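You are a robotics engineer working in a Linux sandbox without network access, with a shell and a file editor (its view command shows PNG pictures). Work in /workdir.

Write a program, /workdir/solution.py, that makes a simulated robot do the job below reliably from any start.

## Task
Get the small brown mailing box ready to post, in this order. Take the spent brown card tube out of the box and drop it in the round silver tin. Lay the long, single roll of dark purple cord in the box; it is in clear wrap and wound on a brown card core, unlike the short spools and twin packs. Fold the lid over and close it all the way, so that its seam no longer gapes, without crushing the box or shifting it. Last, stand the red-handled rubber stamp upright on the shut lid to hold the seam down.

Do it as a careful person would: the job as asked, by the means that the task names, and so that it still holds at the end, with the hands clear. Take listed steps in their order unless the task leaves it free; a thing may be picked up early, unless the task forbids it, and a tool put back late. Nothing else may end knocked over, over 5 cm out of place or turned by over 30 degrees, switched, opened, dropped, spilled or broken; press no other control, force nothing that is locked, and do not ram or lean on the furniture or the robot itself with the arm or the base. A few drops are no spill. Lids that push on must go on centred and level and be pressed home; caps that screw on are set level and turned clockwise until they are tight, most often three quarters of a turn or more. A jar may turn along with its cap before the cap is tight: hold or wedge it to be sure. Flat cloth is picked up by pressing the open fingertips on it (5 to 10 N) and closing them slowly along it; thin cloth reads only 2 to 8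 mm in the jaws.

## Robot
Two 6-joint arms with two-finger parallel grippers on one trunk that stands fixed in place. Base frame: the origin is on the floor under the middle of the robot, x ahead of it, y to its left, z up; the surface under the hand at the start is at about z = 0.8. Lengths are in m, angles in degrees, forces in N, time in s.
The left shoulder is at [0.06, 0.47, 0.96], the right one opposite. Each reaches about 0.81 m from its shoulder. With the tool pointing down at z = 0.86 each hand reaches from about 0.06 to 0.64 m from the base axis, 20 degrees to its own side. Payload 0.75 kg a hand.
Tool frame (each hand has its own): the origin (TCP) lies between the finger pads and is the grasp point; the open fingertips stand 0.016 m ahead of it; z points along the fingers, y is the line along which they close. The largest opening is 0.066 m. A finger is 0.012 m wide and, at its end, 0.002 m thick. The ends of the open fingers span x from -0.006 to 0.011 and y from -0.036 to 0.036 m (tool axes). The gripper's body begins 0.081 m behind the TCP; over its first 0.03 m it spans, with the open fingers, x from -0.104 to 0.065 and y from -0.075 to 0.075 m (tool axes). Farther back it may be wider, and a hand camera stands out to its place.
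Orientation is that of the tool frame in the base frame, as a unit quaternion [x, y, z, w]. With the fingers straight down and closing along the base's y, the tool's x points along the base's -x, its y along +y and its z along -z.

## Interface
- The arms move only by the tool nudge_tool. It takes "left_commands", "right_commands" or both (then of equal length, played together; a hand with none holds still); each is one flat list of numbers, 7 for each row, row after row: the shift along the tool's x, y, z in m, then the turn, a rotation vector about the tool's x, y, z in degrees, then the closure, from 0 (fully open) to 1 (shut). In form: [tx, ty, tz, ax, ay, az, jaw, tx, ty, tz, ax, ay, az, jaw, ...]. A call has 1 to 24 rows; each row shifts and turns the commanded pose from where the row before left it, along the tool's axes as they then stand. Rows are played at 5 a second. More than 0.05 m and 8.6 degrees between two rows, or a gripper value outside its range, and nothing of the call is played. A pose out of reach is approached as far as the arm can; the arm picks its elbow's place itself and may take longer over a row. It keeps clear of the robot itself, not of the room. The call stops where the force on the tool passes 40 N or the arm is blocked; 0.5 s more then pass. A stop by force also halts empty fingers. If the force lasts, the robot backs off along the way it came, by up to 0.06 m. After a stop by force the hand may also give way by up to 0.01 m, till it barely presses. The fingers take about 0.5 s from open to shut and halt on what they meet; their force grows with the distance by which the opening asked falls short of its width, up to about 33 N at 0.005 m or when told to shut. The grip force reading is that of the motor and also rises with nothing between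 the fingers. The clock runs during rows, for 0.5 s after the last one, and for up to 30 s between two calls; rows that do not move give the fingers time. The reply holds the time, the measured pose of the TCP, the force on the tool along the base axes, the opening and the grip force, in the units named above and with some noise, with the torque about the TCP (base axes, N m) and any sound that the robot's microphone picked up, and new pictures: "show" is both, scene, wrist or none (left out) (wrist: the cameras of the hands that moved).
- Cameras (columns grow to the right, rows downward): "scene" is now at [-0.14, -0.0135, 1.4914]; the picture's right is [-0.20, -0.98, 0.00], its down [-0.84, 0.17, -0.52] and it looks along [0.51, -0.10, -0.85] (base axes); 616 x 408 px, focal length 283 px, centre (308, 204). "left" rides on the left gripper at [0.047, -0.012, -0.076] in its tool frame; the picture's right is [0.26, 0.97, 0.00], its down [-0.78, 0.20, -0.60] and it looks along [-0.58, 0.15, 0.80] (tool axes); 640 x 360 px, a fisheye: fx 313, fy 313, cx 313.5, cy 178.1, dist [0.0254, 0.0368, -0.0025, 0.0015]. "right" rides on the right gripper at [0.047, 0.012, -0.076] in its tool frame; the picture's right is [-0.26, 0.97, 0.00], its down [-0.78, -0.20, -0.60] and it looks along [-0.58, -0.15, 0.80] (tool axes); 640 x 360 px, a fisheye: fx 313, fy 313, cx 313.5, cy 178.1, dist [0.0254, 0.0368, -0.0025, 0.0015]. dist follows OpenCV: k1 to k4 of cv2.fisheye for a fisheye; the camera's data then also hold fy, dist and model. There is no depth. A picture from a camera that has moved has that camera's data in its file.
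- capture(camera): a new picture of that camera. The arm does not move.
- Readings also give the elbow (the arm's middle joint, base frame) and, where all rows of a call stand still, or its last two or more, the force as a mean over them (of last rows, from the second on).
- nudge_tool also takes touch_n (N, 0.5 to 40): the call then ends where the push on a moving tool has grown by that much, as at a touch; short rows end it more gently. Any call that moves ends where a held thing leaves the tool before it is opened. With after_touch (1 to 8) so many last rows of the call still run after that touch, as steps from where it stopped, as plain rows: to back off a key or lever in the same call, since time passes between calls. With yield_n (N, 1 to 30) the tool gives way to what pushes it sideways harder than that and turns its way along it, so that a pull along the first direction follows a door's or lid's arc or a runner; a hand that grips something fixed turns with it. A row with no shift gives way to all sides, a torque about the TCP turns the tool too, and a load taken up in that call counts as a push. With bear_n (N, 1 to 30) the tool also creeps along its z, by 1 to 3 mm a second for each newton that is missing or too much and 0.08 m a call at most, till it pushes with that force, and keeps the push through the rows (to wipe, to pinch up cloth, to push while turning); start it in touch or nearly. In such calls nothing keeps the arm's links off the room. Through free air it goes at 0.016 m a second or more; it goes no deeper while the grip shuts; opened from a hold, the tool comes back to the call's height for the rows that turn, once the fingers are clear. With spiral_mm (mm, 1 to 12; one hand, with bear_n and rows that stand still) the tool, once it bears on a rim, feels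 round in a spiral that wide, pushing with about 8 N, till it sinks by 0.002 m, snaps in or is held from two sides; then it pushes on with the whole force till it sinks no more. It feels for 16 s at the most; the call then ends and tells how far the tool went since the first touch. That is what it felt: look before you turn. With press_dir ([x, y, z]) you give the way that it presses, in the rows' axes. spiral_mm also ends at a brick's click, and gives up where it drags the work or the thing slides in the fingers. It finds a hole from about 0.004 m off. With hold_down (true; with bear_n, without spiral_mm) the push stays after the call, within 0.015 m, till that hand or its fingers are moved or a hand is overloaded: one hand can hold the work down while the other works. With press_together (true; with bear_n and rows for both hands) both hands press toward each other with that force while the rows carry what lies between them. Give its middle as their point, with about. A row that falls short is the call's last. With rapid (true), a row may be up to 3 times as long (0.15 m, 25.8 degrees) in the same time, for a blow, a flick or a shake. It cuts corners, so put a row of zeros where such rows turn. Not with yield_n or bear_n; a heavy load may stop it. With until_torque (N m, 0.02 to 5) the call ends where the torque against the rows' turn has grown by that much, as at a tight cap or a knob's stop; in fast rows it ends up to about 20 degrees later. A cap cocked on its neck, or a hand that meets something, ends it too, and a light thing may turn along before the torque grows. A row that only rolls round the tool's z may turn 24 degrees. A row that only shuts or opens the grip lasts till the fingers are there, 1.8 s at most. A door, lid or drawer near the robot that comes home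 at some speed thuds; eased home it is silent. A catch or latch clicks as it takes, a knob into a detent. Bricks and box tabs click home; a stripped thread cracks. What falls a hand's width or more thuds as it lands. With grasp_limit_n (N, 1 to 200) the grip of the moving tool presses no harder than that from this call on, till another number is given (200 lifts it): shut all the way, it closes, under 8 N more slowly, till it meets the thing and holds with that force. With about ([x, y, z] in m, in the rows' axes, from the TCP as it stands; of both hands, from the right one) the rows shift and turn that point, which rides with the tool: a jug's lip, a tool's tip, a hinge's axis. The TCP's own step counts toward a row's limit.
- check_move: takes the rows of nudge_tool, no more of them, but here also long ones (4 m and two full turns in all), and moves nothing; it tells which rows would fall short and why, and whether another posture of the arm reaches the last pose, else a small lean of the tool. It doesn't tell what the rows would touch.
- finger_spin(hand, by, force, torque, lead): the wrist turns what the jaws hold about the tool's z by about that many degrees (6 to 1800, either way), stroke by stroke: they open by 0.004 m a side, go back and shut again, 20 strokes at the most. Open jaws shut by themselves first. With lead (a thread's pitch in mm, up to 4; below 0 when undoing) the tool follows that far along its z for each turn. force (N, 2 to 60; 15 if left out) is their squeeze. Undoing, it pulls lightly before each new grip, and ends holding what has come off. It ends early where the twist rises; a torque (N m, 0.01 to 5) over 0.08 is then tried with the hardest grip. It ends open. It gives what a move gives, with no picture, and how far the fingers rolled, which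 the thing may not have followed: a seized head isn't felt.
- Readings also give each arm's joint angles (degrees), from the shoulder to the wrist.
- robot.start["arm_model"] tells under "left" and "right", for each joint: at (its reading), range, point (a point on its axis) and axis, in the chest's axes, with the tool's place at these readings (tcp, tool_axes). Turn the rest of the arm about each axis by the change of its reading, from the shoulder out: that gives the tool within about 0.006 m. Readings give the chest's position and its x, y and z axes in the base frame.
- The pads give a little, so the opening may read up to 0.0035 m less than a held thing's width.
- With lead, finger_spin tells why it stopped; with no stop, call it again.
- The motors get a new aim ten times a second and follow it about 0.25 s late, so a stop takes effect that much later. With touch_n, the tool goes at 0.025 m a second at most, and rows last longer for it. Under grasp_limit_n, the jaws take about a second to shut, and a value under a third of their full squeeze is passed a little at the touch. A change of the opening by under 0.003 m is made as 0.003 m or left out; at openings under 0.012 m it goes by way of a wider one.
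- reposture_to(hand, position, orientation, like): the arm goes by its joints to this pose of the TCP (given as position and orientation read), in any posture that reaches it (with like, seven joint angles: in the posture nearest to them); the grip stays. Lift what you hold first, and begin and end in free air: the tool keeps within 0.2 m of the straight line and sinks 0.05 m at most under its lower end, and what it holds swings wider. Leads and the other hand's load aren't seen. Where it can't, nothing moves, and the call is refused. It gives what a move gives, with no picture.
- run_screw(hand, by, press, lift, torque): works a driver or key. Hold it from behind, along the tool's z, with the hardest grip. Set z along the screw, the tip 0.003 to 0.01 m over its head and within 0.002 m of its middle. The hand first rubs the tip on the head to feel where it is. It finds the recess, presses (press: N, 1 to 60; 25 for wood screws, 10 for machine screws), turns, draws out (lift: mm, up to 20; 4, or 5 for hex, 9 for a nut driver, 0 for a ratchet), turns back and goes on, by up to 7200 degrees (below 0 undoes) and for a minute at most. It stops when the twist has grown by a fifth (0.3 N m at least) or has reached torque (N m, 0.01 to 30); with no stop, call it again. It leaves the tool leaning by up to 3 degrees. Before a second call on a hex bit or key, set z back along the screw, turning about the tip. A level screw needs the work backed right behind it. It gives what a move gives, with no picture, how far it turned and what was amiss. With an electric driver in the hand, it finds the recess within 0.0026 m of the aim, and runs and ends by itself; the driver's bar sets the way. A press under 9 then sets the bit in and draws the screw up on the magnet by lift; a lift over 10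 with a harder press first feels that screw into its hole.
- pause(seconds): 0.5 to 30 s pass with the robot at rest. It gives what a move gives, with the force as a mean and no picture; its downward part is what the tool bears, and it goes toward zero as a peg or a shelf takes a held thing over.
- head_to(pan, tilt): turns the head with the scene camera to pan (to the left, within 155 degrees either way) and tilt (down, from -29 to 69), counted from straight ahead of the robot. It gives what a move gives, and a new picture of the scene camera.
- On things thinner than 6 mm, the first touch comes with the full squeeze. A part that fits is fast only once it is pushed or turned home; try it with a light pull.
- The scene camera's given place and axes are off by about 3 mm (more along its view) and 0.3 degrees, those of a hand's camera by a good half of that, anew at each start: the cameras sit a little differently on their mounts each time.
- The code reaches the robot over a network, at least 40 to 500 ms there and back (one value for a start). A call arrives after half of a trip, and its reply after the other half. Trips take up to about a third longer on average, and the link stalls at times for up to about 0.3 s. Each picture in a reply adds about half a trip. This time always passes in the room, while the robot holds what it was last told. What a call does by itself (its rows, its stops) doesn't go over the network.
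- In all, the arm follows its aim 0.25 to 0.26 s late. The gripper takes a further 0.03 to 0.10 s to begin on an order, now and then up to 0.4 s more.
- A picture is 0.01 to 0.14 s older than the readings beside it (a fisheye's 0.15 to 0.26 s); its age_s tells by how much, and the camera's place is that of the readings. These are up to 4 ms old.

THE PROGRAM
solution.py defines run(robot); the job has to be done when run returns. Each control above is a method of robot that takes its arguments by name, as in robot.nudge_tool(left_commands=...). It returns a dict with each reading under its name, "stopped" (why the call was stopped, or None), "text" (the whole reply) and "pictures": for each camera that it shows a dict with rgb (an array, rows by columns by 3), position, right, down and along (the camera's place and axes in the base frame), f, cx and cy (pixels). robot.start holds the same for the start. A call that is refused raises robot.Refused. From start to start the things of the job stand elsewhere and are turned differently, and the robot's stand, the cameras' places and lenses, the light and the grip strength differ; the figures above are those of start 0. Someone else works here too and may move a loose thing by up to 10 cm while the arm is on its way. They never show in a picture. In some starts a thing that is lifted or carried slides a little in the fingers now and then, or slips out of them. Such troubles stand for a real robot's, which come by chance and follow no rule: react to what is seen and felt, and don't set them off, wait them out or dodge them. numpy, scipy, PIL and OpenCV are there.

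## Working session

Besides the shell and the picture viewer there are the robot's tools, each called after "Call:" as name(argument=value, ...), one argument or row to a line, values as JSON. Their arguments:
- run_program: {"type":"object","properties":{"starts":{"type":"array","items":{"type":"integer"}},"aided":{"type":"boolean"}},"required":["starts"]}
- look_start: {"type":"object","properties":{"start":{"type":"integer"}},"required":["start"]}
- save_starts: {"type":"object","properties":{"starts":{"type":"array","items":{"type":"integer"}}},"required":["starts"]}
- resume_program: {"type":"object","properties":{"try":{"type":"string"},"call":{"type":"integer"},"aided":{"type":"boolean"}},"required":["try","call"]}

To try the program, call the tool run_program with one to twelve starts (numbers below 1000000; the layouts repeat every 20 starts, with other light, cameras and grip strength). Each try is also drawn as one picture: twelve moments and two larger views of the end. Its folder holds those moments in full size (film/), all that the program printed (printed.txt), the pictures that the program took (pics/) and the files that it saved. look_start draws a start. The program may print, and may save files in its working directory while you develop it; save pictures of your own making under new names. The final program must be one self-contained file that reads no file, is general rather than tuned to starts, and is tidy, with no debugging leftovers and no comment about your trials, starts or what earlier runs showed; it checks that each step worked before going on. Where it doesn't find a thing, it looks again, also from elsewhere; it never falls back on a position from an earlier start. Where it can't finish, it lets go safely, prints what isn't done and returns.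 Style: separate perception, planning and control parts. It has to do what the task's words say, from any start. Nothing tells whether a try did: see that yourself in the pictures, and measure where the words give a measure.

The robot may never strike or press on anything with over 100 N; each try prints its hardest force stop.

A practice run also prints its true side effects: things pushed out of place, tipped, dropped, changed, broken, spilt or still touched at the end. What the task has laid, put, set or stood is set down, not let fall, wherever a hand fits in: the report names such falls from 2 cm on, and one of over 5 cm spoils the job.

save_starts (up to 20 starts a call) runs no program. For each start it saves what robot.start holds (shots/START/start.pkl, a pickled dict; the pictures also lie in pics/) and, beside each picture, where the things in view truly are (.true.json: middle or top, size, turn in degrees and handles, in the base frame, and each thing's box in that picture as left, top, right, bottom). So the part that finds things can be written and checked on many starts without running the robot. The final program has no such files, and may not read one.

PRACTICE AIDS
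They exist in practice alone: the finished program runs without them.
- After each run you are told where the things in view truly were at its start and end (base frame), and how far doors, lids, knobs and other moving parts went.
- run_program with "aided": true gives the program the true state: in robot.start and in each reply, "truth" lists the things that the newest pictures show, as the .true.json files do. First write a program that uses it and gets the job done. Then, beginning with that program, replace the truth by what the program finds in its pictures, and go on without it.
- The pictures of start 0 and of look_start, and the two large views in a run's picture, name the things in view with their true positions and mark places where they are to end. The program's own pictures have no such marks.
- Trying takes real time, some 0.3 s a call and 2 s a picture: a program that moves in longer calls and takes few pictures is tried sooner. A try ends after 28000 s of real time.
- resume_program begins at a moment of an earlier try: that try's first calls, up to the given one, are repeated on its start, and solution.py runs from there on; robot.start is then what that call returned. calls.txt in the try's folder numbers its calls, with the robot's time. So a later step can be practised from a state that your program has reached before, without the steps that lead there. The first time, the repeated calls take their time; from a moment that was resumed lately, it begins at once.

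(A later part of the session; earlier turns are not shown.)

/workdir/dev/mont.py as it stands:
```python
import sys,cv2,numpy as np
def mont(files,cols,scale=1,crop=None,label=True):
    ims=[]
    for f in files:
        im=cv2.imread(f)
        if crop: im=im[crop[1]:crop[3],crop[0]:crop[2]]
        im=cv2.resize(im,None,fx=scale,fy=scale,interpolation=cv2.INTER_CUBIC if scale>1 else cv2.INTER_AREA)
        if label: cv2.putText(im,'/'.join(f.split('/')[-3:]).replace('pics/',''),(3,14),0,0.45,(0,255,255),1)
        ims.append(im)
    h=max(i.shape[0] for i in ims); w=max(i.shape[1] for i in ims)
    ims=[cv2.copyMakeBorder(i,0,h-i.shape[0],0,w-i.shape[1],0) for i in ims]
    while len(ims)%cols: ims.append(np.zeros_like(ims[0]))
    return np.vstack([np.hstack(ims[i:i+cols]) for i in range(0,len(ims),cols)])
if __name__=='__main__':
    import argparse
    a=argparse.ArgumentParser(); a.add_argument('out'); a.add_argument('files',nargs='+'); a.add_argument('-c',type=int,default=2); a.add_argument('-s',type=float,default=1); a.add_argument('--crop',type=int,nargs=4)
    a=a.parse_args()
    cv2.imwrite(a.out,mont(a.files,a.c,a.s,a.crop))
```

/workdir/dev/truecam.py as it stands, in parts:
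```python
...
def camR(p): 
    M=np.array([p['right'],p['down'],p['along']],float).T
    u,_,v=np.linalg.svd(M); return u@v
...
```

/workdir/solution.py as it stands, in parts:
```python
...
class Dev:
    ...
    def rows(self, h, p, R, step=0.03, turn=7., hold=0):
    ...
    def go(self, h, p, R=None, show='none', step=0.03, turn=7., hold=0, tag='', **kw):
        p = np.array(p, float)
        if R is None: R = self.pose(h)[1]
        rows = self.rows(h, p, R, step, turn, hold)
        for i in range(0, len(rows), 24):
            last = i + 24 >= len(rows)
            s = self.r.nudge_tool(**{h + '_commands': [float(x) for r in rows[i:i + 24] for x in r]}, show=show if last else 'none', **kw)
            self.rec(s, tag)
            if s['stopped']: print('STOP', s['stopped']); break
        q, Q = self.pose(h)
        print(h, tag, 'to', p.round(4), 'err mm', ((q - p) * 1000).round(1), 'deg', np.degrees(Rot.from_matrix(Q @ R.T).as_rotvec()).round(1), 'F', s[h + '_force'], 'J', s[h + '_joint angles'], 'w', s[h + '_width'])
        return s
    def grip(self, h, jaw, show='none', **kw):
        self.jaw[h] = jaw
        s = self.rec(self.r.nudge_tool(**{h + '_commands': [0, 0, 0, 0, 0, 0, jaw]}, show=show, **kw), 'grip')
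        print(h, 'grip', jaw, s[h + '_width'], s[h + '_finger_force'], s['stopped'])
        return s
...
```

Call:
run_program(
  starts=[0],
  aided=true,
)

```text
start 0: the program ran to its end; ended at 133 s after 70 calls; force stops 0; side effects: none; picture: runs/004_start0/film.png
truly, at the start (base frame, m): spent card core middle [0.39, 0.0, 0.825], turned -90.0 degrees; scrap tin top [0.449, -0.274, 0.804], turned -103.0 degrees; wrapped purple cone middle [0.444, 0.176, 0.815], turned -90.0 degrees; mailing box top [0.39, 0.0, 0.804], turned 90.0 degrees; mailing box lid middle [0.318, 0.0, 0.901], turned to 110.0 degrees (shut 0.0, open 115.0); rubber stamp middle [0.276, -0.201, 0.839], turned -111.0 degrees; mailing box top top [0.314, 0.0, 0.905], turned 90.0 degrees; kraft mailing box middle [0.39, 0.0, 0.821], turned 90.0 degrees; scrap tin middle [0.449, -0.274, 0.825], turned -103.0 degrees; bench scale tare button middle [0.544, -0.255, 0.819], slid to -0.0 (shut 0.0, open 0.002); whale-fall blue cord spool middle [0.603, 0.089, 0.922], turned -90.0 degrees; prussian blue cord spool middle [0.603, 0.118, 0.922], turned -90.0 degrees; jade blue cord spool middle [0.603, 0.059, 0.922], turned -90.0 degrees; iceland blue cord spool middle [0.603, 0.148, 0.922], turned -90.0 degrees; navy twin pack middle [0.562, -0.06, 0.814], turned -93.0 degrees; kraft sample tray middle [0.62, 0.08, 0.944], turned -90.0 degrees
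truly, at the end (base frame, m): scrap tin top [0.449, -0.274, 0.804], turned -103.0 degrees; wrapped purple cone middle [0.444, 0.176, 0.815], turned -90.0 degrees; mailing box lid middle [0.318, 0.0, 0.901], turned to 110.0 degrees (shut 0.0, open 115.0); rubber stamp middle [0.276, -0.201, 0.839], turned -111.0 degrees; mailing box top top [0.314, 0.0, 0.905], turned 90.0 degrees; wrapped coral spool middle [0.538, 0.336, 0.814], turned 72.0 degrees; wrapped lilac spool middle [0.527, 0.292, 0.814], turned 174.0 degrees; wrapped ivory spool middle [0.554, 0.444, 0.814], turned 46.0 degrees; empty bobbin middle [0.535, 0.545, 0.822], turned 110.0 degrees; empty bobbin middle [0.525, 0.59, 0.822], turned 70.0 degrees; blossom twin pack middle [0.585, 0.389, 0.814], turned -52.0 degrees; blue cord cone middle [0.605, 0.5, 0.862], turned -90.0 degrees
truly, parts that move: mailing box lid turns from 0 (shut) to 115 (open) degrees: 110 at the start, 110 to 110 on the way, 110 at the end; bench scale tare button slides from 0 (shut) to 2 (open) mm: -0 at the start, -0 to -0 on the way, -0 at the end
3 -7. ] [-0.5  1.2  0.1] F [12.8, 11.1, 1.5] None []
right rand [ 0.3273 -0.1452  0.945 ] err [-0.6 -2.   1.9] [ 0.3  0.1 -0.4] F [-9.0, -12.2, -4.5] None []
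right rand [ 0.4052 -0.213   0.9602] err [-1.8  1.  -9.4] [-0.8  1.3  0.3] F [7.6, 7.2, -2.3] None []
right rand [ 0.3062 -0.1715  0.9519] err [ 3.   1.8 -4.8] [-0.2  0.5  0.1] F [7.6, 9.8, -0.8] None []
right rand [ 0.3806 -0.1961  0.9965] err [ -2.6  -0.9 -10.2] [-0.7  1.3  0.2] F [-1.6, 0.2, -6.5] None []
right rand [ 0.3528 -0.1054  0.97  ] err [ 0.2 -2.3  2.3] [-0.  -0.4  0.1] F [-11.6, -13.1, -5.8] None []
right rand [ 0.4139 -0.1648  0.9855] err [-3.1  0.9 -7.7] [-0.2  0.8  0. ] F [-8.3, -5.2, -7.8] None []
right rand [ 0.3881 -0.1347  0.9959] err [-0.5 -2.1 -6. ] [-0.4  0.7  0.2] F [-6.5, -7.0, -7.9] None []
right rand [ 0.4162 -0.2182  0.9918] err [ 0.4  3.4 -6.8] [-0.6  1.2 -0. ] F [15.4, 12.0, 2.7] None []
right rand [ 0.4068 -0.1213  0.9688] err [-1.3 -3.7  1.8] [-0.2  0.2  0.2] F [-12.3, -12.0, -3.2] None []
right rand [ 0.3319 -0.1553  0.9666] err [ 0.6  2.2 -5.3] [-0.9  0.8  0.4] F [11.9, 10.3, 1.3] None []
right rand [ 0.3034 -0.1337  0.941 ] err [-1.  -2.4  3.8] [ 0.1 -0.3 -0. ] F [-9.3, -12.0, -3.8] None []
right rand [ 0.3079 -0.119   0.944 ] err [ 1.3 -0.4 -3.6] [-0.4  0.4  0.3] F [11.8, 11.0, 1.1] None []
right rand [ 0.3311 -0.191   0.9933] err [ 0.5  3.2 -2.6] [-0.   0.5  0.5] F [9.2, 12.3, 1.0] None []
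right rand [ 0.3703 -0.1535  0.9886] err [-3.3 -0.8  2.8] [ 0.1 -0.1  0.2] F [-12.0, -10.2, -5.1] None []
right rand [ 0.3752 -0.1049  0.9622] err [-0.6 -2.5  3.2] [ 0.2 -0.1 -0. ] F [-12.8, -14.4, -4.9] None []
right rand [ 0.3175 -0.1712  0.9946] err [ 2.   1.  -4.6] [-0.5  0.5  0.4] F [9.0, 9.8, -0.1] None []
right rand [ 0.3012 -0.1762  0.9447] err [ 0.3  0.5 -3.2] [-0.6  0.5  0.2] F [10.7, 11.3, 1.0] None []
right rand [ 0.4133 -0.2048  0.9919] err [-3.8  0.5  2.3] [0.2 0.1 0.4] F [-11.8, -9.6, -5.3] None []
right  [ 0.15 -0.12  1.1 ] err [ 1.4  0.4 -2.5] [-1.  -0.1 -0.1] F [6.3, 10.3, 6.1] None []
right show [ 0.06 -0.02  1.27] err [-3.6 -5.2 -3.3] [-0.6 -0.2  0.6] F [-0.1, -11.7, -6.9] None []
right show [ 0.06 -0.02  1.27] err [-2.9 -3.6 -0.3] [-0.  -0.8  0.5] F [-1.0, -9.7, -9.0] None []
right show [ 0.06 -0.02  1.27] err [-3.7 -3.1 -1.7] [-0.2 -0.7 -0. ] F [0.8, -5.1, -3.4] None []
right show [ 0.06 -0.02  1.27] err [-4.2 -3.1 -0.7] [ 0. -1.  0.] F [2.0, -7.7, -4.6] None []
right show [ 0.06 -0.02  1.27] err [-3.2 -2.9 -0.8] [-0.2 -0.8 -0.1] F [3.3, -8.3, -6.6] None []
```

```bash
cd /workdir; head -40 runs/004_start0/printed.txt | cut -c1-130; python3 dev/mont.py dev/m.png $(ls runs/004_start0/pics/*_scene.png | tail -5) $(ls runs/004_start0/pics/*_right.png | tail -1) -c 3 -s 1
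```

```text
left  [0.25 0.4  1.08] err [ 2.5 -1.  -0.6] [-0.6  0.1 -0.1] F [9.3, -4.1, 5.8] None []
right  [ 0.39 -0.12  0.95] err [-3.7 -1.3  2.4] [-0.4  0.2  0.2] F [-13.0, -10.4, -2.0] None []
  pause 0.5 [-3.2 -0.6  2.1] [-11.9, -9.7, -1.5]
  pause 1 [-2.7 -0.7  2.3] [-7.3, -6.1, 0.4]
  pause 2 [-2.3 -0.5  2.5] [-7.0, -4.8, 0.6]
  pause 4 [-1.4 -0.5  2.5] [-4.5, -3.6, 1.5]
  pause 8 [-0.9 -0.6  2.1] [-3.1, -3.1, 0.8]
  pause 16 [-0.3 -0.2  1.3] [-2.9, -1.3, 0.4]
right step [ 0.39  -0.12   0.946] err [0.9 0.3 5.5] [ 0.  -0.2  0.1] F [4.9, 4.2, 7.3] None []
right step [ 0.39  -0.12   0.942] err [1.2 0.8 7.7] [ 0.3 -0.4  0.1] F [2.7, 2.0, 7.1] None []
right step [ 0.39  -0.12   0.938] err [1.3 1.1 8. ] [ 0.3 -0.4  0.2] F [3.4, 2.8, 6.1] None []
right step [ 0.39  -0.12   0.934] err [0.5 0.8 7.1] [ 0.4 -0.4  0.2] F [3.6, 3.1, 6.7] None []
right step [ 0.39 -0.12  0.93] err [0.6 0.8 7.5] [ 0.3 -0.3  0.1] F [4.0, 2.7, 6.9] None []
right step [ 0.39  -0.12   0.934] err [0.  0.1 3.1] [ 0.2 -0.   0.2] F [-6.3, -5.4, -0.5] None []
right step [ 0.39  -0.12   0.938] err [-1.6 -0.6 -1.1] [-0.   0.4  0.3] F [-10.2, -8.4, -4.8] None []
right step [ 0.39  -0.12   0.942] err [-1.9 -1.  -4. ] [-0.3  0.6  0.2] F [-9.2, -8.2, -5.4] None []
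right step [ 0.39  -0.12   0.946] err [-1.9 -1.  -5.7] [-0.5  0.8  0.3] F [-7.7, -6.5, -5.8] None []
right step [ 0.39 -0.12  0.95] err [-1.8 -0.9 -7.9] [-0.6  1.   0.2] F [-6.5, -6.0, -6.6] None []
right step [ 0.394 -0.12   0.95 ] err [-3.3  0.2 -3.1] [-0.3  0.6  0.2] F [-10.5, -7.8, -6.4] None []
right step [ 0.398 -0.12   0.95 ] err [-2.5 -0.4  1.2] [0.  0.1 0.1] F [-14.1, -10.2, -4.4] None []
right step [ 0.402 -0.12   0.95 ] err [-2.8 -0.6  2. ] [-0.   0.2  0.1] F [-15.7, -11.6, -4.1] None []
right step [ 0.406 -0.12   0.95 ] err [-2.5 -0.2  1.5] [0.  0.1 0.1] F [-15.1, -11.2, -4.9] None []
right step [ 0.41 -0.12  0.95] err [-2.5 -0.2  2.5] [0.  0.1 0.1] F [-14.9, -10.9, -4.5] None []
right step [ 0.406 -0.12   0.95 ] err [ 1.5 -0.3  2.5] [0.  0.1 0.1] F [0.9, 0.1, 2.4] None []
right step [ 0.402 -0.12   0.95 ] err [ 2.3 -0.3 -0.8] [-0.2  0.4  0.2] F [10.6, 7.1, 4.1] None []
right step [ 0.398 -0.12   0.95 ] err [ 1.8 -0.3 -6.2] [-0.6  0.9  0.2] F [13.7, 9.2, 2.5] None []
right step [ 0.394 -0.12   0.95 ] err [ 1.4 -0.6 -9.7] [-0.9  1.4  0.2] F [16.3, 13.3, 0.1] None []
right step [ 0.39 -0.12  0.95] err [  1.4  -1.  -10. ] [-0.9  1.4  0.2] F [16.6, 11.7, 0.8] None []
right step [ 0.39  -0.116  0.95 ] err [-1.1 -2.7 -9.9] [-0.9  1.5  0.1] F [2.1, 0.8, -3.5] None []
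right step [ 0.39  -0.112  0.95 ] err [-1.3 -2.9 -6.9] [-0.7  1.1  0. ] F [-6.6, -7.7, -5.2] None []
right step [ 0.39  -0.108  0.95 ] err [-0.6 -2.4 -2.2] [-0.3  0.5  0.1] F [-10.1, -10.5, -4.3] None []
right step [ 0.39  -0.104  0.95 ] err [-0.7 -2.2  1.5] [0.1 0.1 0. ] F [-11.8, -12.6, -4.8] None []
right step [ 0.39 -0.1   0.95] err [-0.7 -2.2  2.4] [0.1 0.1 0. ] F [-12.9, -13.0, -4.0] None []
right step [ 0.39  -0.104  0.95 ] err [-0.4  1.7  2.3] [ 0.  -0.   0.1] F [-1.2, 1.1, 2.1] None []
right step [ 0.39  -0.108  0.95 ] err [ 0.2  2.  -0.7] [-0.1  0.3  0.2] F [8.2, 8.2, 3.9] None []
right step [ 0.39  -0.112  0.95 ] err [ 0.   1.3 -4.9] [-0.6  0.6  0.3] F [10.8, 11.5, 3.6] None []
right step [ 0.39  -0.116  0.95 ] err [-0.2  1.2 -9.2] [-1.   1.   0.3] F [13.8, 12.7, 1.1] None []
right step [ 0.39 -0.12  0.95] err [ -0.9   1.5 -10.8] [-1.1  1.3  0.3] F [14.8, 12.8, 1.7] None []
right rand [ 0.3764 -0.1876  0.9425] err [ 1.3  3.3 -7.1] [-0.3  0.9  0.2] F [12.1, 11.5, -2.1] None []
right rand [ 0.3875 -0.1548  0.9961] err [-1.9 -0.8 -2.3] [-0.2  0.1 -0.2] F [-11.9, -6.5, -5.2] None []
```

View /workdir/dev/m.png

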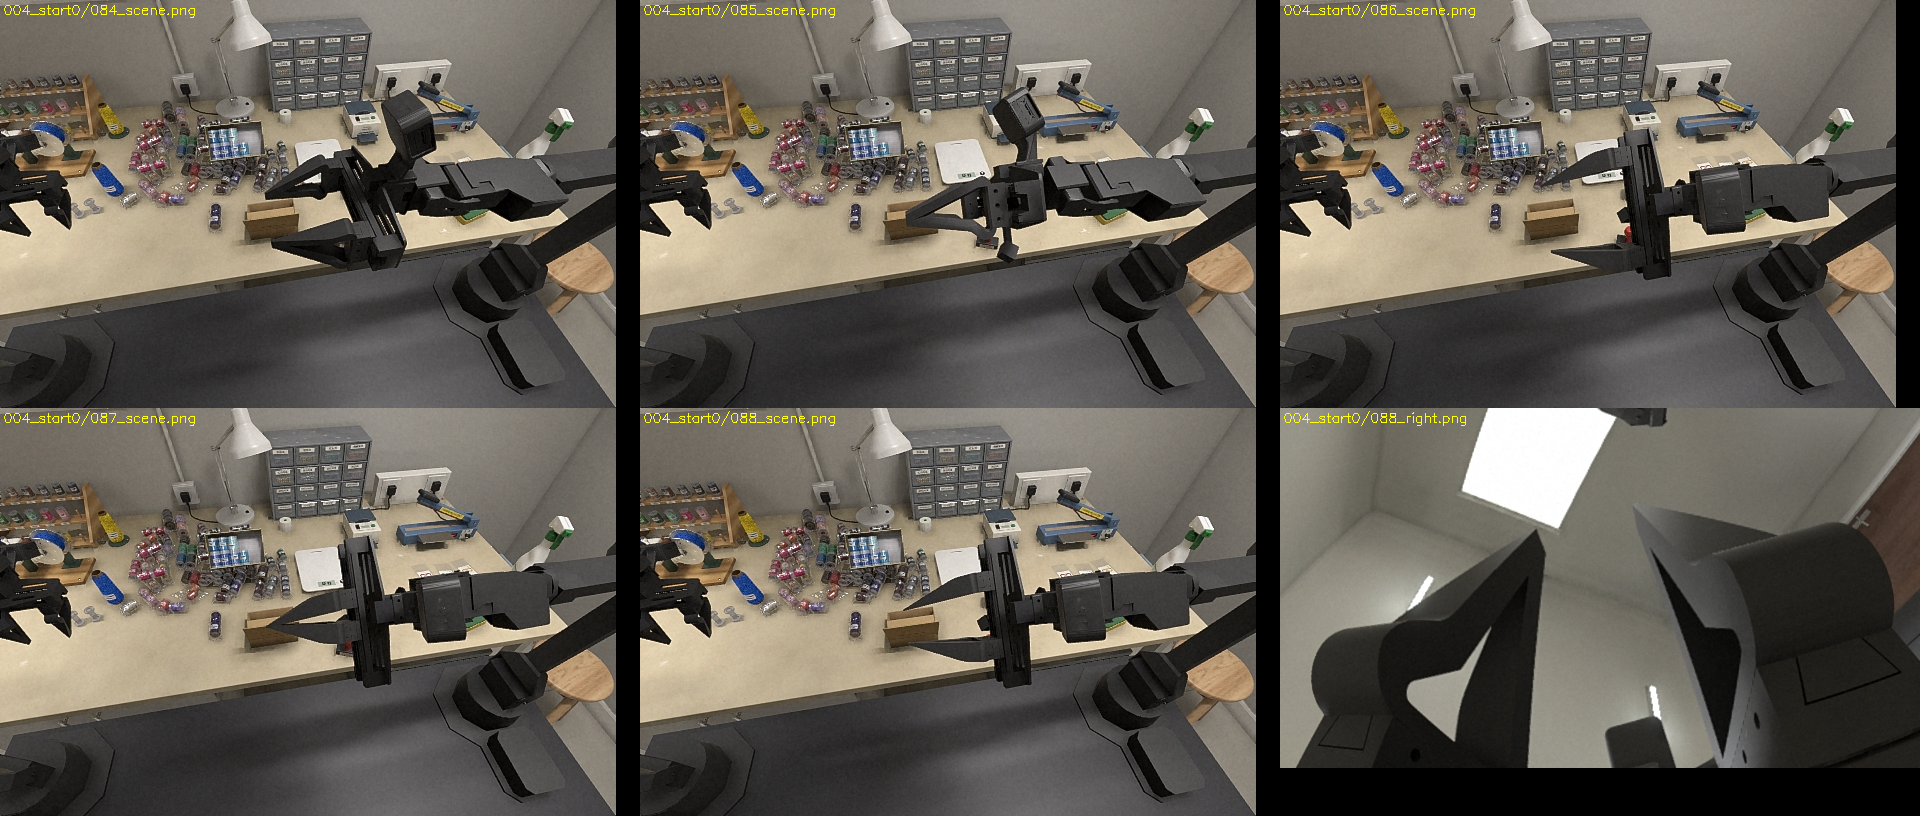

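```bash
cd /workdir; cat > dev/kin.py <<'E'
import numpy as np
from scipy.spatial.transform import Rotation as Rot
def axis_rot(a,t):
    K=np.array([[0,-a[2],a[1]],[a[2],0,-a[0]],[-a[1],a[0],0]])
    return np.eye(3)+np.sin(t)*K+(1-np.cos(t))*K@K
class Kin:
    def __init__(s,start,h):
        m=start['arm_model'][h]; J=[i for i in range(7) if np.linalg.norm(m['axis'][i])>.5]; s.J=J
        C=np.array(start['chest axes']).T; c=np.array(start['chest position'])
        C=np.eye(3); c=np.round(c,2)
        s.q0=np.radians(np.array(m['at'])[J]); s.P=np.array(m['point'])[J]@C.T+c; s.A=np.array(m['axis'])[J]@C.T; s.A/=np.linalg.norm(s.A,axis=1)[:,None]
        s.lim=np.radians(np.array(m['range'])[J]); s.p=C@m['tcp']+c; u,_,v=np.linalg.svd(C@np.array(m['tool_axes']).T); s.R=u@v
    def fk(s,q,jac=False):
        R=np.eye(3);t=np.zeros(3);A=[];P=[]
        for a,p,d in zip(s.A,s.P,q-s.q0):
            A.append(R@a);P.append(R@p+t); Q=axis_rot(a,d); t=t+R@(p-Q@p); R=R@Q
        p=R@s.p+t
        if jac: A=np.array(A); return p,R@s.R,np.vstack([np.cross(A,p-np.array(P)).T,A.T]),np.array(P)
        return p,R@s.R
    def ik(s,p,R,q,n=30):
        q=q.copy()
        for i in range(n):
            pp,RR,J,_=s.fk(q,True); e=np.r_[p-pp,.2*Rot.from_matrix(R@RR.T).as_rotvec()]; J[3:]*=.2
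            if np.linalg.norm(e)<2e-5: return q,True
            d=J.T@np.linalg.solve(J@J.T+1e-5*np.eye(6),e); q=np.clip(q+d*min(1,.4/abs(d).max()),s.lim[:,0],s.lim[:,1])
        return q,False
E
cat > dev/an2.py <<'E'
import sys,pickle; sys.path.insert(0,'dev')
from kin import *
np.set_printoptions(suppress=True,linewidth=200)
log=pickle.load(open('runs/004_start0/log.pkl','rb')); K=Kin(log[0],'right')
print(K.P.round(4),K.p,np.linalg.norm(np.diff(np.r_[K.P,[K.p]],axis=0),axis=1))
L=[];T=[];prev=None
for s in log:
    if s.get('cmd',[0])[0]!='right': continue
    q=np.radians(np.array(s['right_joint angles'])[K.J]); p=np.array(s['right_position']);R=Rot.from_quat(s['right_orientation']).as_matrix()
    qm,_=K.ik(p,R,q); qc,_=K.ik(*s['cmd'][1:],qm)
    J=K.fk(qm,True)[2]; tau=J.T@np.r_[s['right_force'],s['right_torque']]
    if s['tag']!='pause' and (len(L)%2==0 or s['tag']=='step') and prev is not None: print(s['tag'],'fk',((K.fk(q)[0]-p)*1e3).round(1),'dq',np.degrees(qc-prev).round(1),'lag',np.degrees(qc-qm).round(2),'tau',tau.round(2))
    prev=qc; L.append(qc-qm);T.append(tau)
L=np.array(L);T=np.array(T)
for j in range(6):
    A=np.c_[L[:-5,j],np.ones(len(L)-5)]; c=np.linalg.lstsq(A,T[:-5,j],rcond=None)[0]; print(j,c.round(2),np.std(A@c-T[:-5,j]).round(2))
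E
python3 dev/an2.py | cut -c1-170
```

```text
[[ 0.06   -0.47    0.912 ]
 [ 0.06   -0.47    0.96  ]
 [ 0.1223 -0.3953  1.25  ]
 [ 0.2503 -0.2419  1.2596]
 [ 0.3143 -0.1652  1.2644]
 [ 0.3133 -0.1661  1.1597]] [ 0.3125 -0.1669  1.0647] [0.048      0.30587805 0.2000193  0.10000965 0.10470864 0.09500674]
step fk [-0.5  0.4  0.3] dq [ 0.   0.2  0.4  0.1 -0.7 -0.2] lag [ 0.02  0.24  0.73  0.2  -0.8  -0.14] tau [-0.23 -3.13 -3.78  0.39 -1.1   0.01]
step fk [-0.4  0.2 -0. ] dq [-0.   0.2  0.4  0.1 -0.6 -0.2] lag [ 0.01  0.47  0.77  0.18 -0.71 -0.18] tau [-0.17 -3.03 -2.88  0.29 -0.52 -0.01]
step fk [-0.4 -0.1  0.2] dq [-0.   0.3  0.4  0.1 -0.6 -0.2] lag [-0.02  0.44  0.88  0.21 -0.8  -0.15] tau [-0.16 -2.57 -2.84  0.27 -0.66 -0.01]
step fk [0.1 0.2 0.7] dq [-0.   0.3  0.4  0.1 -0.6 -0.2] lag [ 0.    0.54  0.52  0.   -0.57  0.02] tau [-0.08 -2.91 -3.17  0.31 -0.76 -0.06]
step fk [-0.4 -0.2 -0.6] dq [-0.   0.3  0.4  0.1 -0.6 -0.2] lag [ 0.    0.5   0.68  0.08 -0.8  -0.15] tau [-0.39 -3.   -3.23  0.26 -0.78 -0.01]
step fk [-0.3  0.1 -0.4] dq [ 0.  -0.3 -0.4 -0.1  0.6  0.2] lag [ 0.07  0.24  0.22 -0.15 -0.36  0.18] tau [ 0.29  0.03  2.16 -0.18  1.2   0.  ]
step fk [-0.1  0.1  0. ] dq [-0.  -0.3 -0.4 -0.1  0.6  0.2] lag [ 0.04 -0.01 -0.2  -0.27 -0.21  0.4 ] tau [ 0.69  2.19  4.97 -0.34  2.32  0.02]
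step fk [-0.3  0.2  0.2] dq [ 0.  -0.2 -0.4 -0.1  0.6  0.2] lag [ 0.04 -0.27 -0.32 -0.25 -0.15  0.28] tau [ 0.37  2.44  4.9  -0.47  2.14  0.04]
step fk [-0.3  0.3  0.2] dq [ 0.  -0.2 -0.4 -0.1  0.6  0.2] lag [ 0.03 -0.57 -0.15 -0.18 -0.38  0.31] tau [ 0.47  2.55  4.35 -0.36  1.75 -0.02]
step fk [-0.4  0.2  0.2] dq [ 0.  -0.2 -0.4 -0.1  0.6  0.2] lag [ 0.02 -0.77 -0.27 -0.19 -0.15  0.21] tau [ 0.17  2.88  4.23 -0.42  1.5   0.03]
step fk [-0.  -0.7 -0.4] dq [-0.3  0.6 -0.8  0.   0.4 -0.3] lag [-0.2  -0.15 -0.32 -0.17 -0.19 -0.02] tau [ 0.97  2.86  5.36 -0.31  2.39  0.03]
step fk [ 0.1 -0.1  0.3] dq [-0.3  0.6 -0.9  0.   0.4 -0.2] lag [-0.11  0.39 -0.36 -0.11 -0.12 -0.01] tau [ 1.37  1.91  5.87 -0.27  3.18  0.03]
step fk [-0.1 -0.  -0.4] dq [-0.3  0.6 -0.9  0.   0.4 -0.2] lag [-0.12  0.44 -0.26 -0.06 -0.37 -0.09] tau [ 1.41  1.76  6.29 -0.36  3.56  0.01]
step fk [-0.2 -0.1  0. ] dq [-0.3  0.6 -0.9  0.   0.4 -0.2] lag [-0.12  0.39 -0.31 -0.1  -0.17 -0.04] tau [ 1.3   2.16  6.33 -0.41  3.44  0.  ]
step fk [-0.2  0.2  0.2] dq [-0.3  0.6 -0.9  0.   0.4 -0.2] lag [-0.12  0.44 -0.19 -0.07 -0.33 -0.1 ] tau [ 1.27  1.92  6.03 -0.4   3.32  0.01]
step fk [-0.2  0.3  0.2] dq [ 0.3 -0.6  0.9 -0.  -0.4  0.2] lag [ 0.21 -0.13  0.69 -0.09 -0.72  0.14] tau [-0.21 -1.02 -0.84  0.04 -0.08 -0.02]
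step fk [ 0.1 -0.1 -0.3] dq [ 0.3 -0.6  0.9 -0.  -0.4  0.2] lag [ 0.27 -0.61  0.84 -0.07 -0.75  0.24] tau [-1.1  -1.73 -4.41  0.16 -2.22 -0.04]
step fk [-0.4 -0.1 -0.4] dq [ 0.3 -0.6  0.9 -0.  -0.4  0.2] lag [ 0.26 -1.25  0.83 -0.14 -0.82  0.33] tau [-1.51 -1.07 -4.97  0.14 -2.89 -0.02]
step fk [0.1 0.1 0.4] dq [ 0.3 -0.6  0.9 -0.  -0.4  0.2] lag [ 0.28 -1.63  0.76 -0.2  -0.85  0.27] tau [-1.03 -0.04 -5.54  0.36 -3.64 -0.05]
step fk [0.1 0.1 0.4] dq [ 0.3 -0.6  0.8 -0.  -0.4  0.3] lag [ 0.33 -1.6   0.63 -0.23 -0.78  0.36] tau [-1.82 -0.37 -5.58  0.15 -3.59  0.04]
step fk [ 0.3 -0.1  0.2] dq [ 0.4  0.5 -0.7 -0.1  0.1  0.5] lag [ 0.29 -1.1  -0.1  -0.26 -0.64  0.3 ] tau [-0.38  1.93  0.83 -0.19 -0.    0.02]
step fk [ 0.1 -0.3 -0.1] dq [ 0.4  0.5 -0.7 -0.1  0.1  0.5] lag [ 0.25 -0.59 -0.32 -0.19 -0.43  0.22] tau [-0.22  2.66  4.5  -0.57  2.08  0.04]
step fk [ 0.2 -0.4 -0.3] dq [ 0.4  0.5 -0.7 -0.1  0.1  0.5] lag [ 0.23 -0.08 -0.25 -0.13 -0.32  0.28] tau [ 0.1   1.98  5.14 -0.54  2.66  0.01]
step fk [ 0.4 -0.3 -0.1] dq [ 0.4  0.5 -0.8 -0.1  0.1  0.5] lag [ 0.21  0.45 -0.43 -0.21 -0.08  0.28] tau [ 0.04  2.11  5.91 -0.65  3.09  0.01]
step fk [0.3 0.  0.6] dq [ 0.4  0.5 -0.8 -0.1  0.2  0.5] lag [ 0.21  0.5  -0.33 -0.19 -0.22  0.23] tau [ 0.36  1.69  5.87 -0.52  3.26  0.  ]
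step fk [0.  0.1 0.7] dq [-0.4 -0.5  0.8  0.1 -0.2 -0.5] lag [-0.18 -0.03  0.5   0.08 -0.39 -0.25] tau [ 0.72 -1.23 -0.86  0.35 -0.23  0.01]
step fk [-0.4  0.5 -0.1] dq [-0.4 -0.5  0.8  0.1 -0.1 -0.5] lag [-0.12 -0.53  0.71 -0.04 -0.51 -0.03] tau [-0.25 -1.88 -4.31  0.37 -2.23 -0.01]
step fk [-0.1  0.   0.4] dq [-0.4 -0.5  0.7  0.1 -0.1 -0.5] lag [-0.13 -0.96  0.65  0.13 -0.56 -0.05] tau [ 0.01 -1.65 -5.22  0.54 -2.81 -0.03]
step fk [ 0.1 -0.1  0.4] dq [-0.4 -0.5  0.7  0.1 -0.1 -0.5] lag [-0.16 -1.5   0.69  0.21 -0.64 -0.15] tau [-0.6  -0.56 -5.31  0.34 -3.34 -0.03]
step fk [-0.1  0.2  0.2] dq [-0.4 -0.5  0.7  0.1 -0.1 -0.5] lag [-0.21 -1.68  0.65  0.12 -0.65 -0.13] tau [-0.85 -0.76 -5.65  0.32 -3.4  -0.02]
rand fk [ 0.2 -0.4 -0.3] dq [ -4.2   0.8  -8.7  16.6   6.4 -57.6] lag [-0.13  0.21 -0.68  0.13  0.36 -0.19] tau [ 1.45  1.5   4.74 -0.55  2.41 -0.03]
rand fk [ 0.  -0.2 -0.1] dq [ -6.6 -11.1   7.1  -0.9   5.7   6.8] lag [-0.33 -0.93  0.8   0.06 -0.27 -0.08] tau [ 0.36 -0.38 -5.09  0.43 -3.45  0.05]
rand fk [-0.2  0.6 -0.1] dq [-5.5 -6.7 14.7  8.4 -0.4  1.1] lag [-0.42 -1.68  0.67  0.25 -0.17 -0.08] tau [-0.4  -0.35 -5.79  0.21 -4.12 -0.03]
rand fk [-0.1  0.   0.1] dq [ 4.   3.9 -3.7 -4.9  7.  -7.8] lag [ 0.21  0.55 -0.39 -0.23  0.01 -0.07] tau [-0.41  1.69  5.61 -0.04  2.75  0.07]
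rand fk [ 0.1 -0.1 -0. ] dq [ 21.5  -5.    7.5 -18.8   1.5  35.1] lag [ 0.4  -1.13  0.51 -0.42  0.25  0.61] tau [ 0.2  -0.24 -3.98 -0.09 -2.79  0.04]
rand fk [ 0.2 -0.2  0.3] dq [  9.7  15.6 -17.3   2.4  12.4   6. ] lag [ 0.09  0.56 -0.37  0.3   0.08  0.18] tau [ 0.33  2.1   6.12 -0.67  3.23 -0.08]
rand fk [-0.3  0.3 -0.5] dq [ 6.3 -0.1 -2.2 -3.8  1.9 30.6] lag [ 0.27 -0.37 -0.54 -0.31  0.02  0.56] tau [-0.19  2.99  4.53 -0.36  1.71  0.01]
rand fk [ 0.1 -0.   0.5] dq [  6.6  11.8 -12.5   8.8   1.4  48.3] lag [ 0.26  0.52 -0.44 -0.08 -0.45  0.41] tau [ 0.21  1.8   5.71 -0.47  3.9  -0.05]
rand fk [ 0.  -0.   0.2] dq [ 7.7  4.  -2.1 -7.6  1.5 21.4] lag [ 0.06  0.84 -0.35  0.21 -0.23 -0.1 ] tau [ 0.08  1.39  5.37 -0.58  2.61  0.02]
rand fk [-0.2  0.4 -0.4] dq [ -1.3 -13.4   7.4 -20.2   0.   18.1] lag [ 0.04 -0.8   0.49 -0.72  0.02  0.85] tau [ 0.79 -0.33 -4.96  0.15 -3.35  0.03]
rand fk [-0.2  0.4  0.1] dq [  1.4  13.3 -14.6   5.8  10.   -0.5] lag [ 0.2   0.67 -0.41 -0.09 -0.11  0.19] tau [ 0.01  1.84  6.22 -0.7   3.5  -0.01]
rand fk [-0.3 -0.  -0.3] dq [ -7.   -4.3  17.3  20.1 -20.7 -54.2] lag [-0.06 -0.79  0.44  0.2  -0.46 -0.02] tau [-0.32 -0.27 -4.89  0.31 -2.61 -0.03]
 fk [ 0.3 -0.1 -0. ] dq [ 28.5 -30.9  20.5  25.8 -12.7 -38.9] lag [-0.1  -0.57  0.41  0.95 -0.54 -0.69] tau [-1.13 -0.14 -4.12  0.11 -2.22  0.  ]
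show fk [-0.4  0.1 -0.1] dq [-0.  -0.   0.   1.5 -0.  43.5] lag [-0.27  0.68 -0.59 -7.41 -0.15  8.21] tau [0.39 0.58 3.98 0.06 1.37 0.07]
show fk [ 0.1  0.2 -0.4] dq [ 0.  0.  0. -0. -0.  0.] lag [ -0.97   0.58  -0.62  30.7   -0.26 -29.68] tau [-0.75 -0.53  2.05  0.05  0.77  0.05]
0 [-93.82   0.11] 0.65
1 [21.68  0.61] 1.64
2 [-484.23    1.78] 1.81
3 [12.65 -0.05] 0.33
4 [175.04   1.34] 2.46
5 [ 1.03 -0.  ] 0.03
```

```bash
cd /workdir; cat > dev/fing.py <<'E'
import sys,pickle,cv2; sys.path.insert(0,'dev')
from truecam import *
def rays(p,uv):
    m=(uv-[p['cx'],p['cy']])/p['f']; td=np.linalg.norm(m,axis=1); th=td.copy(); k=p['dist']
    for i in range(8): th=td/(1+k[0]*th**2+k[1]*th**4+k[2]*th**6+k[3]*th**8)
    return np.c_[m/td[:,None]*np.sin(th)[:,None],np.cos(th)]
for h,pts in (('right',{-1:[(213,134),(222,152),(205,300),(200,358),(100,208),(205,170),(135,340)],1:[(403,86),(405,110),(515,350),(425,130),(560,115)]}),):
    d=pickle.load(open('shots/0/start.pkl','rb')); p=d['pictures'][h]
    Rt=Rot.from_quat(d[h+'_orientation']).as_matrix(); t=Rt.T@(p['position']-np.array(d[h+'_position'])); R=Rt.T@camR(p)
    print(t,R.T)
    for s,uv in pts.items():
        r=rays(p,np.array(uv,float))@R.T
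        print(s,(t+r*((s*.033-t[1])/r[:,1])[:,None]).round(4))
# how much the fingers move in the picture from start to start
acc={}
for h in('left','right'):
    a=0
    for s in range(20):
        im=cv2.imread(f'shots/{s}/pics/000_{h}.png'); a=a+(cv2.GaussianBlur(im,(0,0),1).max(2)<100)*1.
    acc[h]=(a/20*255).astype(np.uint8)
cv2.imwrite('dev/m.png',cv2.resize(np.hstack([acc['left'],acc['right']]),None,fx=1.4,fy=1.4))
E
python3 dev/fing.py
```

```text
[ 0.04680693  0.01269307 -0.07573194] [[-0.25417802  0.96715498  0.0021842 ]
 [-0.77597931 -0.20258612 -0.59733992]
 [-0.57727779 -0.15352557  0.80198519]]
-1 [[ 0.008  -0.033   0.0152]
 [ 0.0004 -0.033   0.0155]
 [-0.0144 -0.033  -0.0343]
 [-0.0181 -0.033  -0.0492]
 [ 0.0245 -0.033  -0.0402]
 [ 0.004  -0.033  -0.0005]
 [ 0.004  -0.033  -0.0552]]
1 [[ 0.005   0.033   0.0242]
 [-0.0052  0.033   0.0261]
 [-0.0077  0.033  -0.0597]
 [ 0.0005  0.033   0.0003]
 [ 0.0316  0.033  -0.0527]]
```

View /workdir/dev/m.png

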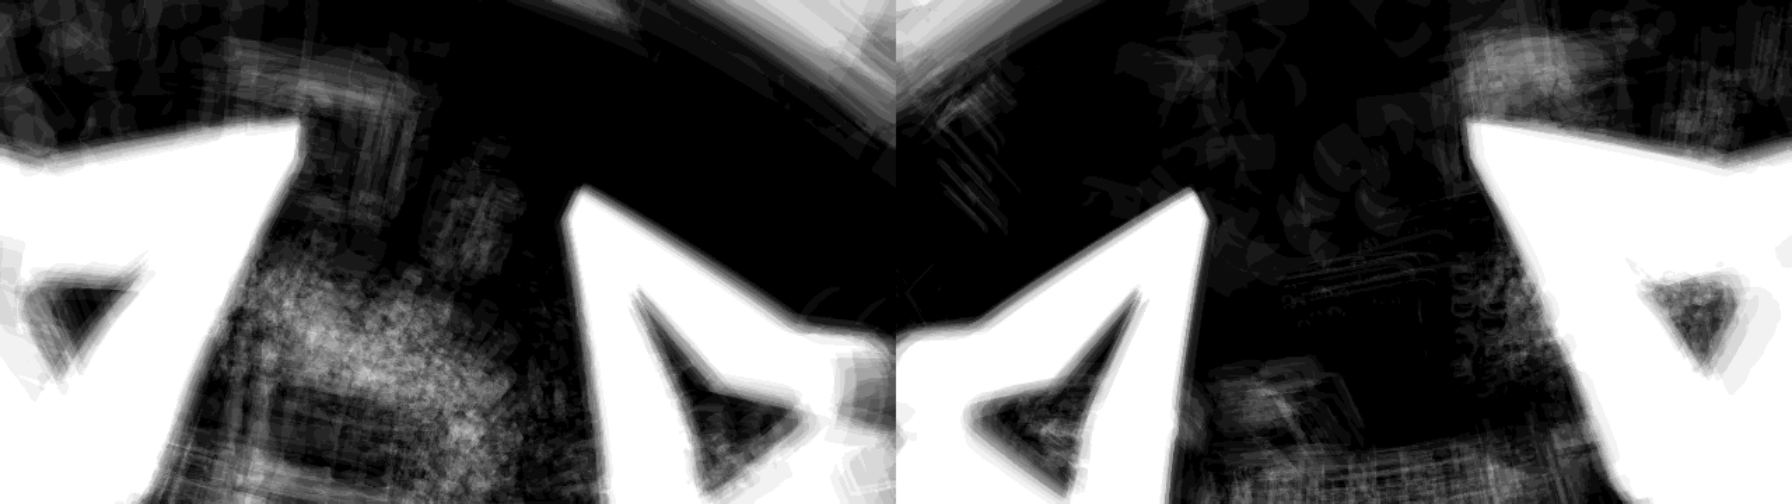

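```bash
cd /workdir; mkdir -p src; cat > dev/ctl0.py <<'E'
import pickle
import cv2
import numpy as np
from scipy.spatial.transform import Rotation

def turn(axis, degrees):
    return Rotation.from_euler(axis, degrees, degrees=True).as_matrix()

STRAIGHT_DOWN = np.diag([-1.0, 1.0, -1.0])
def attitude(yaw, lean=0.0, side=0.0):
    return Rotation.from_euler("ZYX", [yaw, -lean, side], degrees=True).as_matrix() @ STRAIGHT_DOWN

class Kinematics:
    FLANGE = np.array([[0.0, 0.0, 1.0], [0.0, 1.0, 0.0], [-1.0, 0.0, 0.0]])
    def __init__(self, start, side):
        model = start["arm_model"][side]
        shoulder, elbow, wrist = np.array(model["point"])[[1, 3, 5]]
        self.shoulder = shoulder + start["chest position"]
        self.upper = np.linalg.norm(elbow - shoulder)
        self.fore = np.linalg.norm(wrist - elbow)
        self.hand = np.linalg.norm(model["tcp"] - wrist)
    def joints(self, p, R):
        span = p - self.hand * R[:, 2] - self.shoulder
        far = min(np.linalg.norm(span), self.upper + self.fore - 1e-3)
        a, b = self.upper, self.fore
        waist = np.arctan2(span[1], span[0])
        rise = np.arctan2(span[2], np.hypot(*span[:2])) + np.arccos((a * a + far * far - b * b) / (2 * a * far))
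        elbow = np.arccos((far * far - a * a - b * b) / (2 * a * b))
        forearm = Rotation.from_euler("ZY", [waist, elbow - rise]).as_matrix()
        wrist = Rotation.from_matrix(forearm.T @ R @ self.FLANGE.T).as_euler("XYX")
        return np.degrees([waist, -rise, elbow, *wrist])
    def pose(self, q):
        upper = turn("ZY", q[:2]); forearm = upper @ turn("y", q[2])
        R = forearm @ turn("XYX", q[3:]) @ self.FLANGE
        return self.shoulder + self.upper * upper[:, 0] + self.fore * forearm[:, 0] + self.hand * R[:, 2], R
    def span(self, p, R):
        return np.linalg.norm(p - self.hand * R[:, 2] - self.shoulder)

def between(a, b, step, degrees):
    rv = Rotation.from_matrix(a[1].T @ b[1]).as_rotvec()
    n = int(max(1, np.ceil(np.linalg.norm(b[0] - a[0]) / step), np.ceil(np.degrees(np.linalg.norm(rv)) / degrees)))
    return [(a[0] + (b[0] - a[0]) * k / n, a[1] @ Rotation.from_rotvec(rv * k / n).as_matrix()) for k in range(1, n + 1)]

class Arm:
    PLAY = np.array([0.2, 0.7, 0.55, 0.2, 0.2, 0.25])
    def __init__(self, robot, side):
        self.robot, self.side = robot, side
        self.kin = Kinematics(robot.start, side)
        self.jaw = 0.0
        self.reply = robot.start
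        self.aim = self.kin.joints(*self.read())
        self.heading = np.zeros(6); self.bias = np.zeros(6)
    def read(self):
        return np.array(self.reply[self.side + "_position"]), Rotation.from_quat(self.reply[self.side + "_orientation"]).as_matrix()
    def follow(self, poses, rest=0, show="none", free=True, **options):
        q = self.kin.joints(*self.read()); p0, R0 = self.kin.pose(self.aim); rows = []
        for pose in poses:
            goal = self.kin.joints(*pose)
            self.heading = np.clip(self.heading + (goal - q) / 0.15, -1, 1)
            q = goal
            self.aim = goal + self.bias + self.PLAY * self.heading
            for p, R in between((p0, R0), self.kin.pose(self.aim), 0.049, 8.4):
                rows.append([*(R0.T @ (p - p0)), *Rotation.from_matrix(R0.T @ R).as_rotvec(degrees=True), self.jaw]); p0, R0 = p, R
        rows += [[0] * 6 + [self.jaw]] * rest
        for k in range(0, len(rows), 24):
            self.reply = self.robot.nudge_tool(**{self.side + "_commands": np.ravel(rows[k:k + 24]).astype(float).tolist()}, show=show if k + 24 >= len(rows) else "none", **options)
            if self.reply["stopped"]:
                self.aim = self.kin.joints(*self.read()); self.heading[:] = 0; self.bias[:] = 0
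                return False
        if free and poses:
            self.bias = np.clip(self.bias + 0.7 * (q - self.kin.joints(*self.read())), -2, 2)
        return True
    def go(self, p, R, step=0.03, **kw):
        p = np.array(p, float)
        ok = self.follow(between(self.read(), (p, R), step, 7), **kw)
        q, Q = self.read()
        print(self.side, p.round(3), 'span %.3f' % self.kin.span(p, R), 'err', ((q - p) * 1000).round(1), Rotation.from_matrix(Q @ R.T).as_rotvec(degrees=True).round(1), 'bias', self.bias.round(1), 'F', self.reply[self.side + '_force'], self.reply['stopped'] or '')
        return ok
    def grip(self, jaw, **kw):
        self.jaw = jaw; self.follow([], rest=kw.pop('rest', 1), **kw)
        print(self.side, 'grip', jaw, self.reply[self.side + '_width'], self.reply[self.side + '_finger_force'], self.reply['stopped'] or '')
E
cat > dev/rec.py <<'E'


class _Recorder:
    def __init__(self, robot):
        self._r = robot; self.start = robot.start; self.Refused = robot.Refused; self.log = []
        self._add('start', {}, robot.start)
    def _add(self, name, kw, s):
        d = {k: v for k, v in s.items() if k not in ('pictures',)}
        d['pictures'] = {c: dict(p) for c, p in s.get('pictures', {}).items()}
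        d['call'] = (name, kw); self.log.append(d)
    def __getattr__(self, name):
        f = getattr(self._r, name)
        def g(**kw):
            s = f(**kw); self._add(name, kw, s); return s
        return g
_run = run
def run(robot):
    import pickle, traceback
    np.set_printoptions(suppress=True, linewidth=200)
    r = _Recorder(robot); globals()['REC'] = r
    try: _run(r)
    except Exception: print(traceback.format_exc())
    pickle.dump(r.log, open('log.pkl', 'wb'))
E
cat > dev/exp3.py <<'E'
def truth(s, name):
    return [t for t in s['truth'] if t['name'] == name and 'centre' in t][0]
def run(robot):
    L, R = Arm(robot, 'left'), Arm(robot, 'right')
    L.go([0.22, 0.45, 1.05], attitude(0)); R.go([0.22, -0.45, 1.05], attitude(0))
    s = robot.head_to(pan=0, tilt=52)
    b = np.array(truth(s, 'kraft mailing box')['centre']); b[2] = 0
    st = np.array(truth(s, 'rubber stamp')['centre']); tin = np.array(truth(s, 'scrap tin')['centre']); ro = np.array(truth(s, 'wrapped purple cone')['centre'])
    for A, g in ((R, 1), (L, -1)):
        A.go(b + [0.0, -0.2 * g, 1.0], attitude(70 * g, 25))
        for d, yaw, lean, side in [([0.02, -0.12, 0.97], 90, 20, 0), ([0.02, -0.10, 0.93], 90, 30, 0), ([0.02, -0.12, 0.92], 90, 45, 0), ([0.03, -0.12, 0.94], 115, 30, 0),
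                                   ([0.0, -0.13, 0.95], 60, 20, -10), ([0.04, -0.11, 0.99], 60, 15, -15), ([0.05, -0.10, 0.96], 140, 25, 20), ([0.02, -0.06, 1.0], 20, 0, -30), ([0.02, -0.10, 0.93], 90, 30, 0)]:
            p = b + np.array(d) * [1, g, 1]; Q = attitude(yaw * g, lean, -side * g)
            if A.kin.span(p, Q) > 0.595: print('skip', d); continue
            A.go(p, Q, rest=2, show='wrist')
        A.go(b + [0.0, -0.2 * g, 1.0], attitude(70 * g, 25))
        if g == 1:
            for c, back, lean in ((st, 0.08, 35), (st, 0.035, 55), (tin, 0.08, 30)):
                yaw = np.degrees(np.arctan2(c[1] + 0.47, c[0] - 0.06)); Q = attitude(yaw, lean)
                p = np.r_[c[:2], 0.885] - Q[:, 2] * back
                A.go(np.r_[p[:2], 0.97], Q); A.go(p, Q, rest=2, show='wrist'); A.go(np.r_[p[:2], 0.97], Q)
        else:
            for back, yaw, lean in ((0.12, 0, 15), (0.06, 0, 15), (0.06, -70, 25)):
                Q = attitude(yaw, lean); A.go(ro - Q[:, 2] * back, Q, rest=2, show='wrist')
            A.jaw = 0.5; A.go(ro - Q[:, 2] * .15, Q, rest=2, show='wrist')
            A.jaw = 1; A.go(ro - Q[:, 2] * .16, Q, rest=4, show='wrist')
        A.go([0.22, -0.45 * g, 1.05], attitude(0))
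E
cat dev/ctl0.py dev/exp3.py dev/rec.py > solution.py
python3 - <<'E'
import sys,pickle; sys.path.insert(0,'/workdir/dev')
from ctl0 import *
d=pickle.load(open('/workdir/shots/0/start.pkl','rb'))
for h in('left','right'):
    K=Kinematics(d,h); p=np.array(d[h+'_position']);R=Rotation.from_quat(d[h+'_orientation']).as_matrix()
    q=K.joints(p,R); print(q.round(1),d[h+'_joint angles'],(K.pose(q)[0]-p).round(5),abs(K.pose(q)[1]-R).max())
for a in[(90,30,0),(90,0,10),(-90,0,-10),(20,0,30)]: print(a,attitude(*a)[:,2].round(2))
E
```

```text
[-60.5 -62.1  55.8   0.   97.1 -60.5] [60.5, 16.6, 0.0, 67.1, 0.0, 97.2, 60.4] [ 0. -0.  0.] 2.220446049250313e-16
[ 50.2 -71.6  68.9   0.1  93.3  50.2] [50.2, 7.3, 0.0, 79.9, 0.1, 93.5, 50.1] [-0. -0. -0.] 4.0766001685454967e-16
(90, 30, 0) [ 0.    0.5  -0.87]
(90, 0, 10) [-0.17  0.   -0.98]
(-90, 0, -10) [-0.17 -0.   -0.98]
(20, 0, 30) [-0.17  0.47 -0.87]
```

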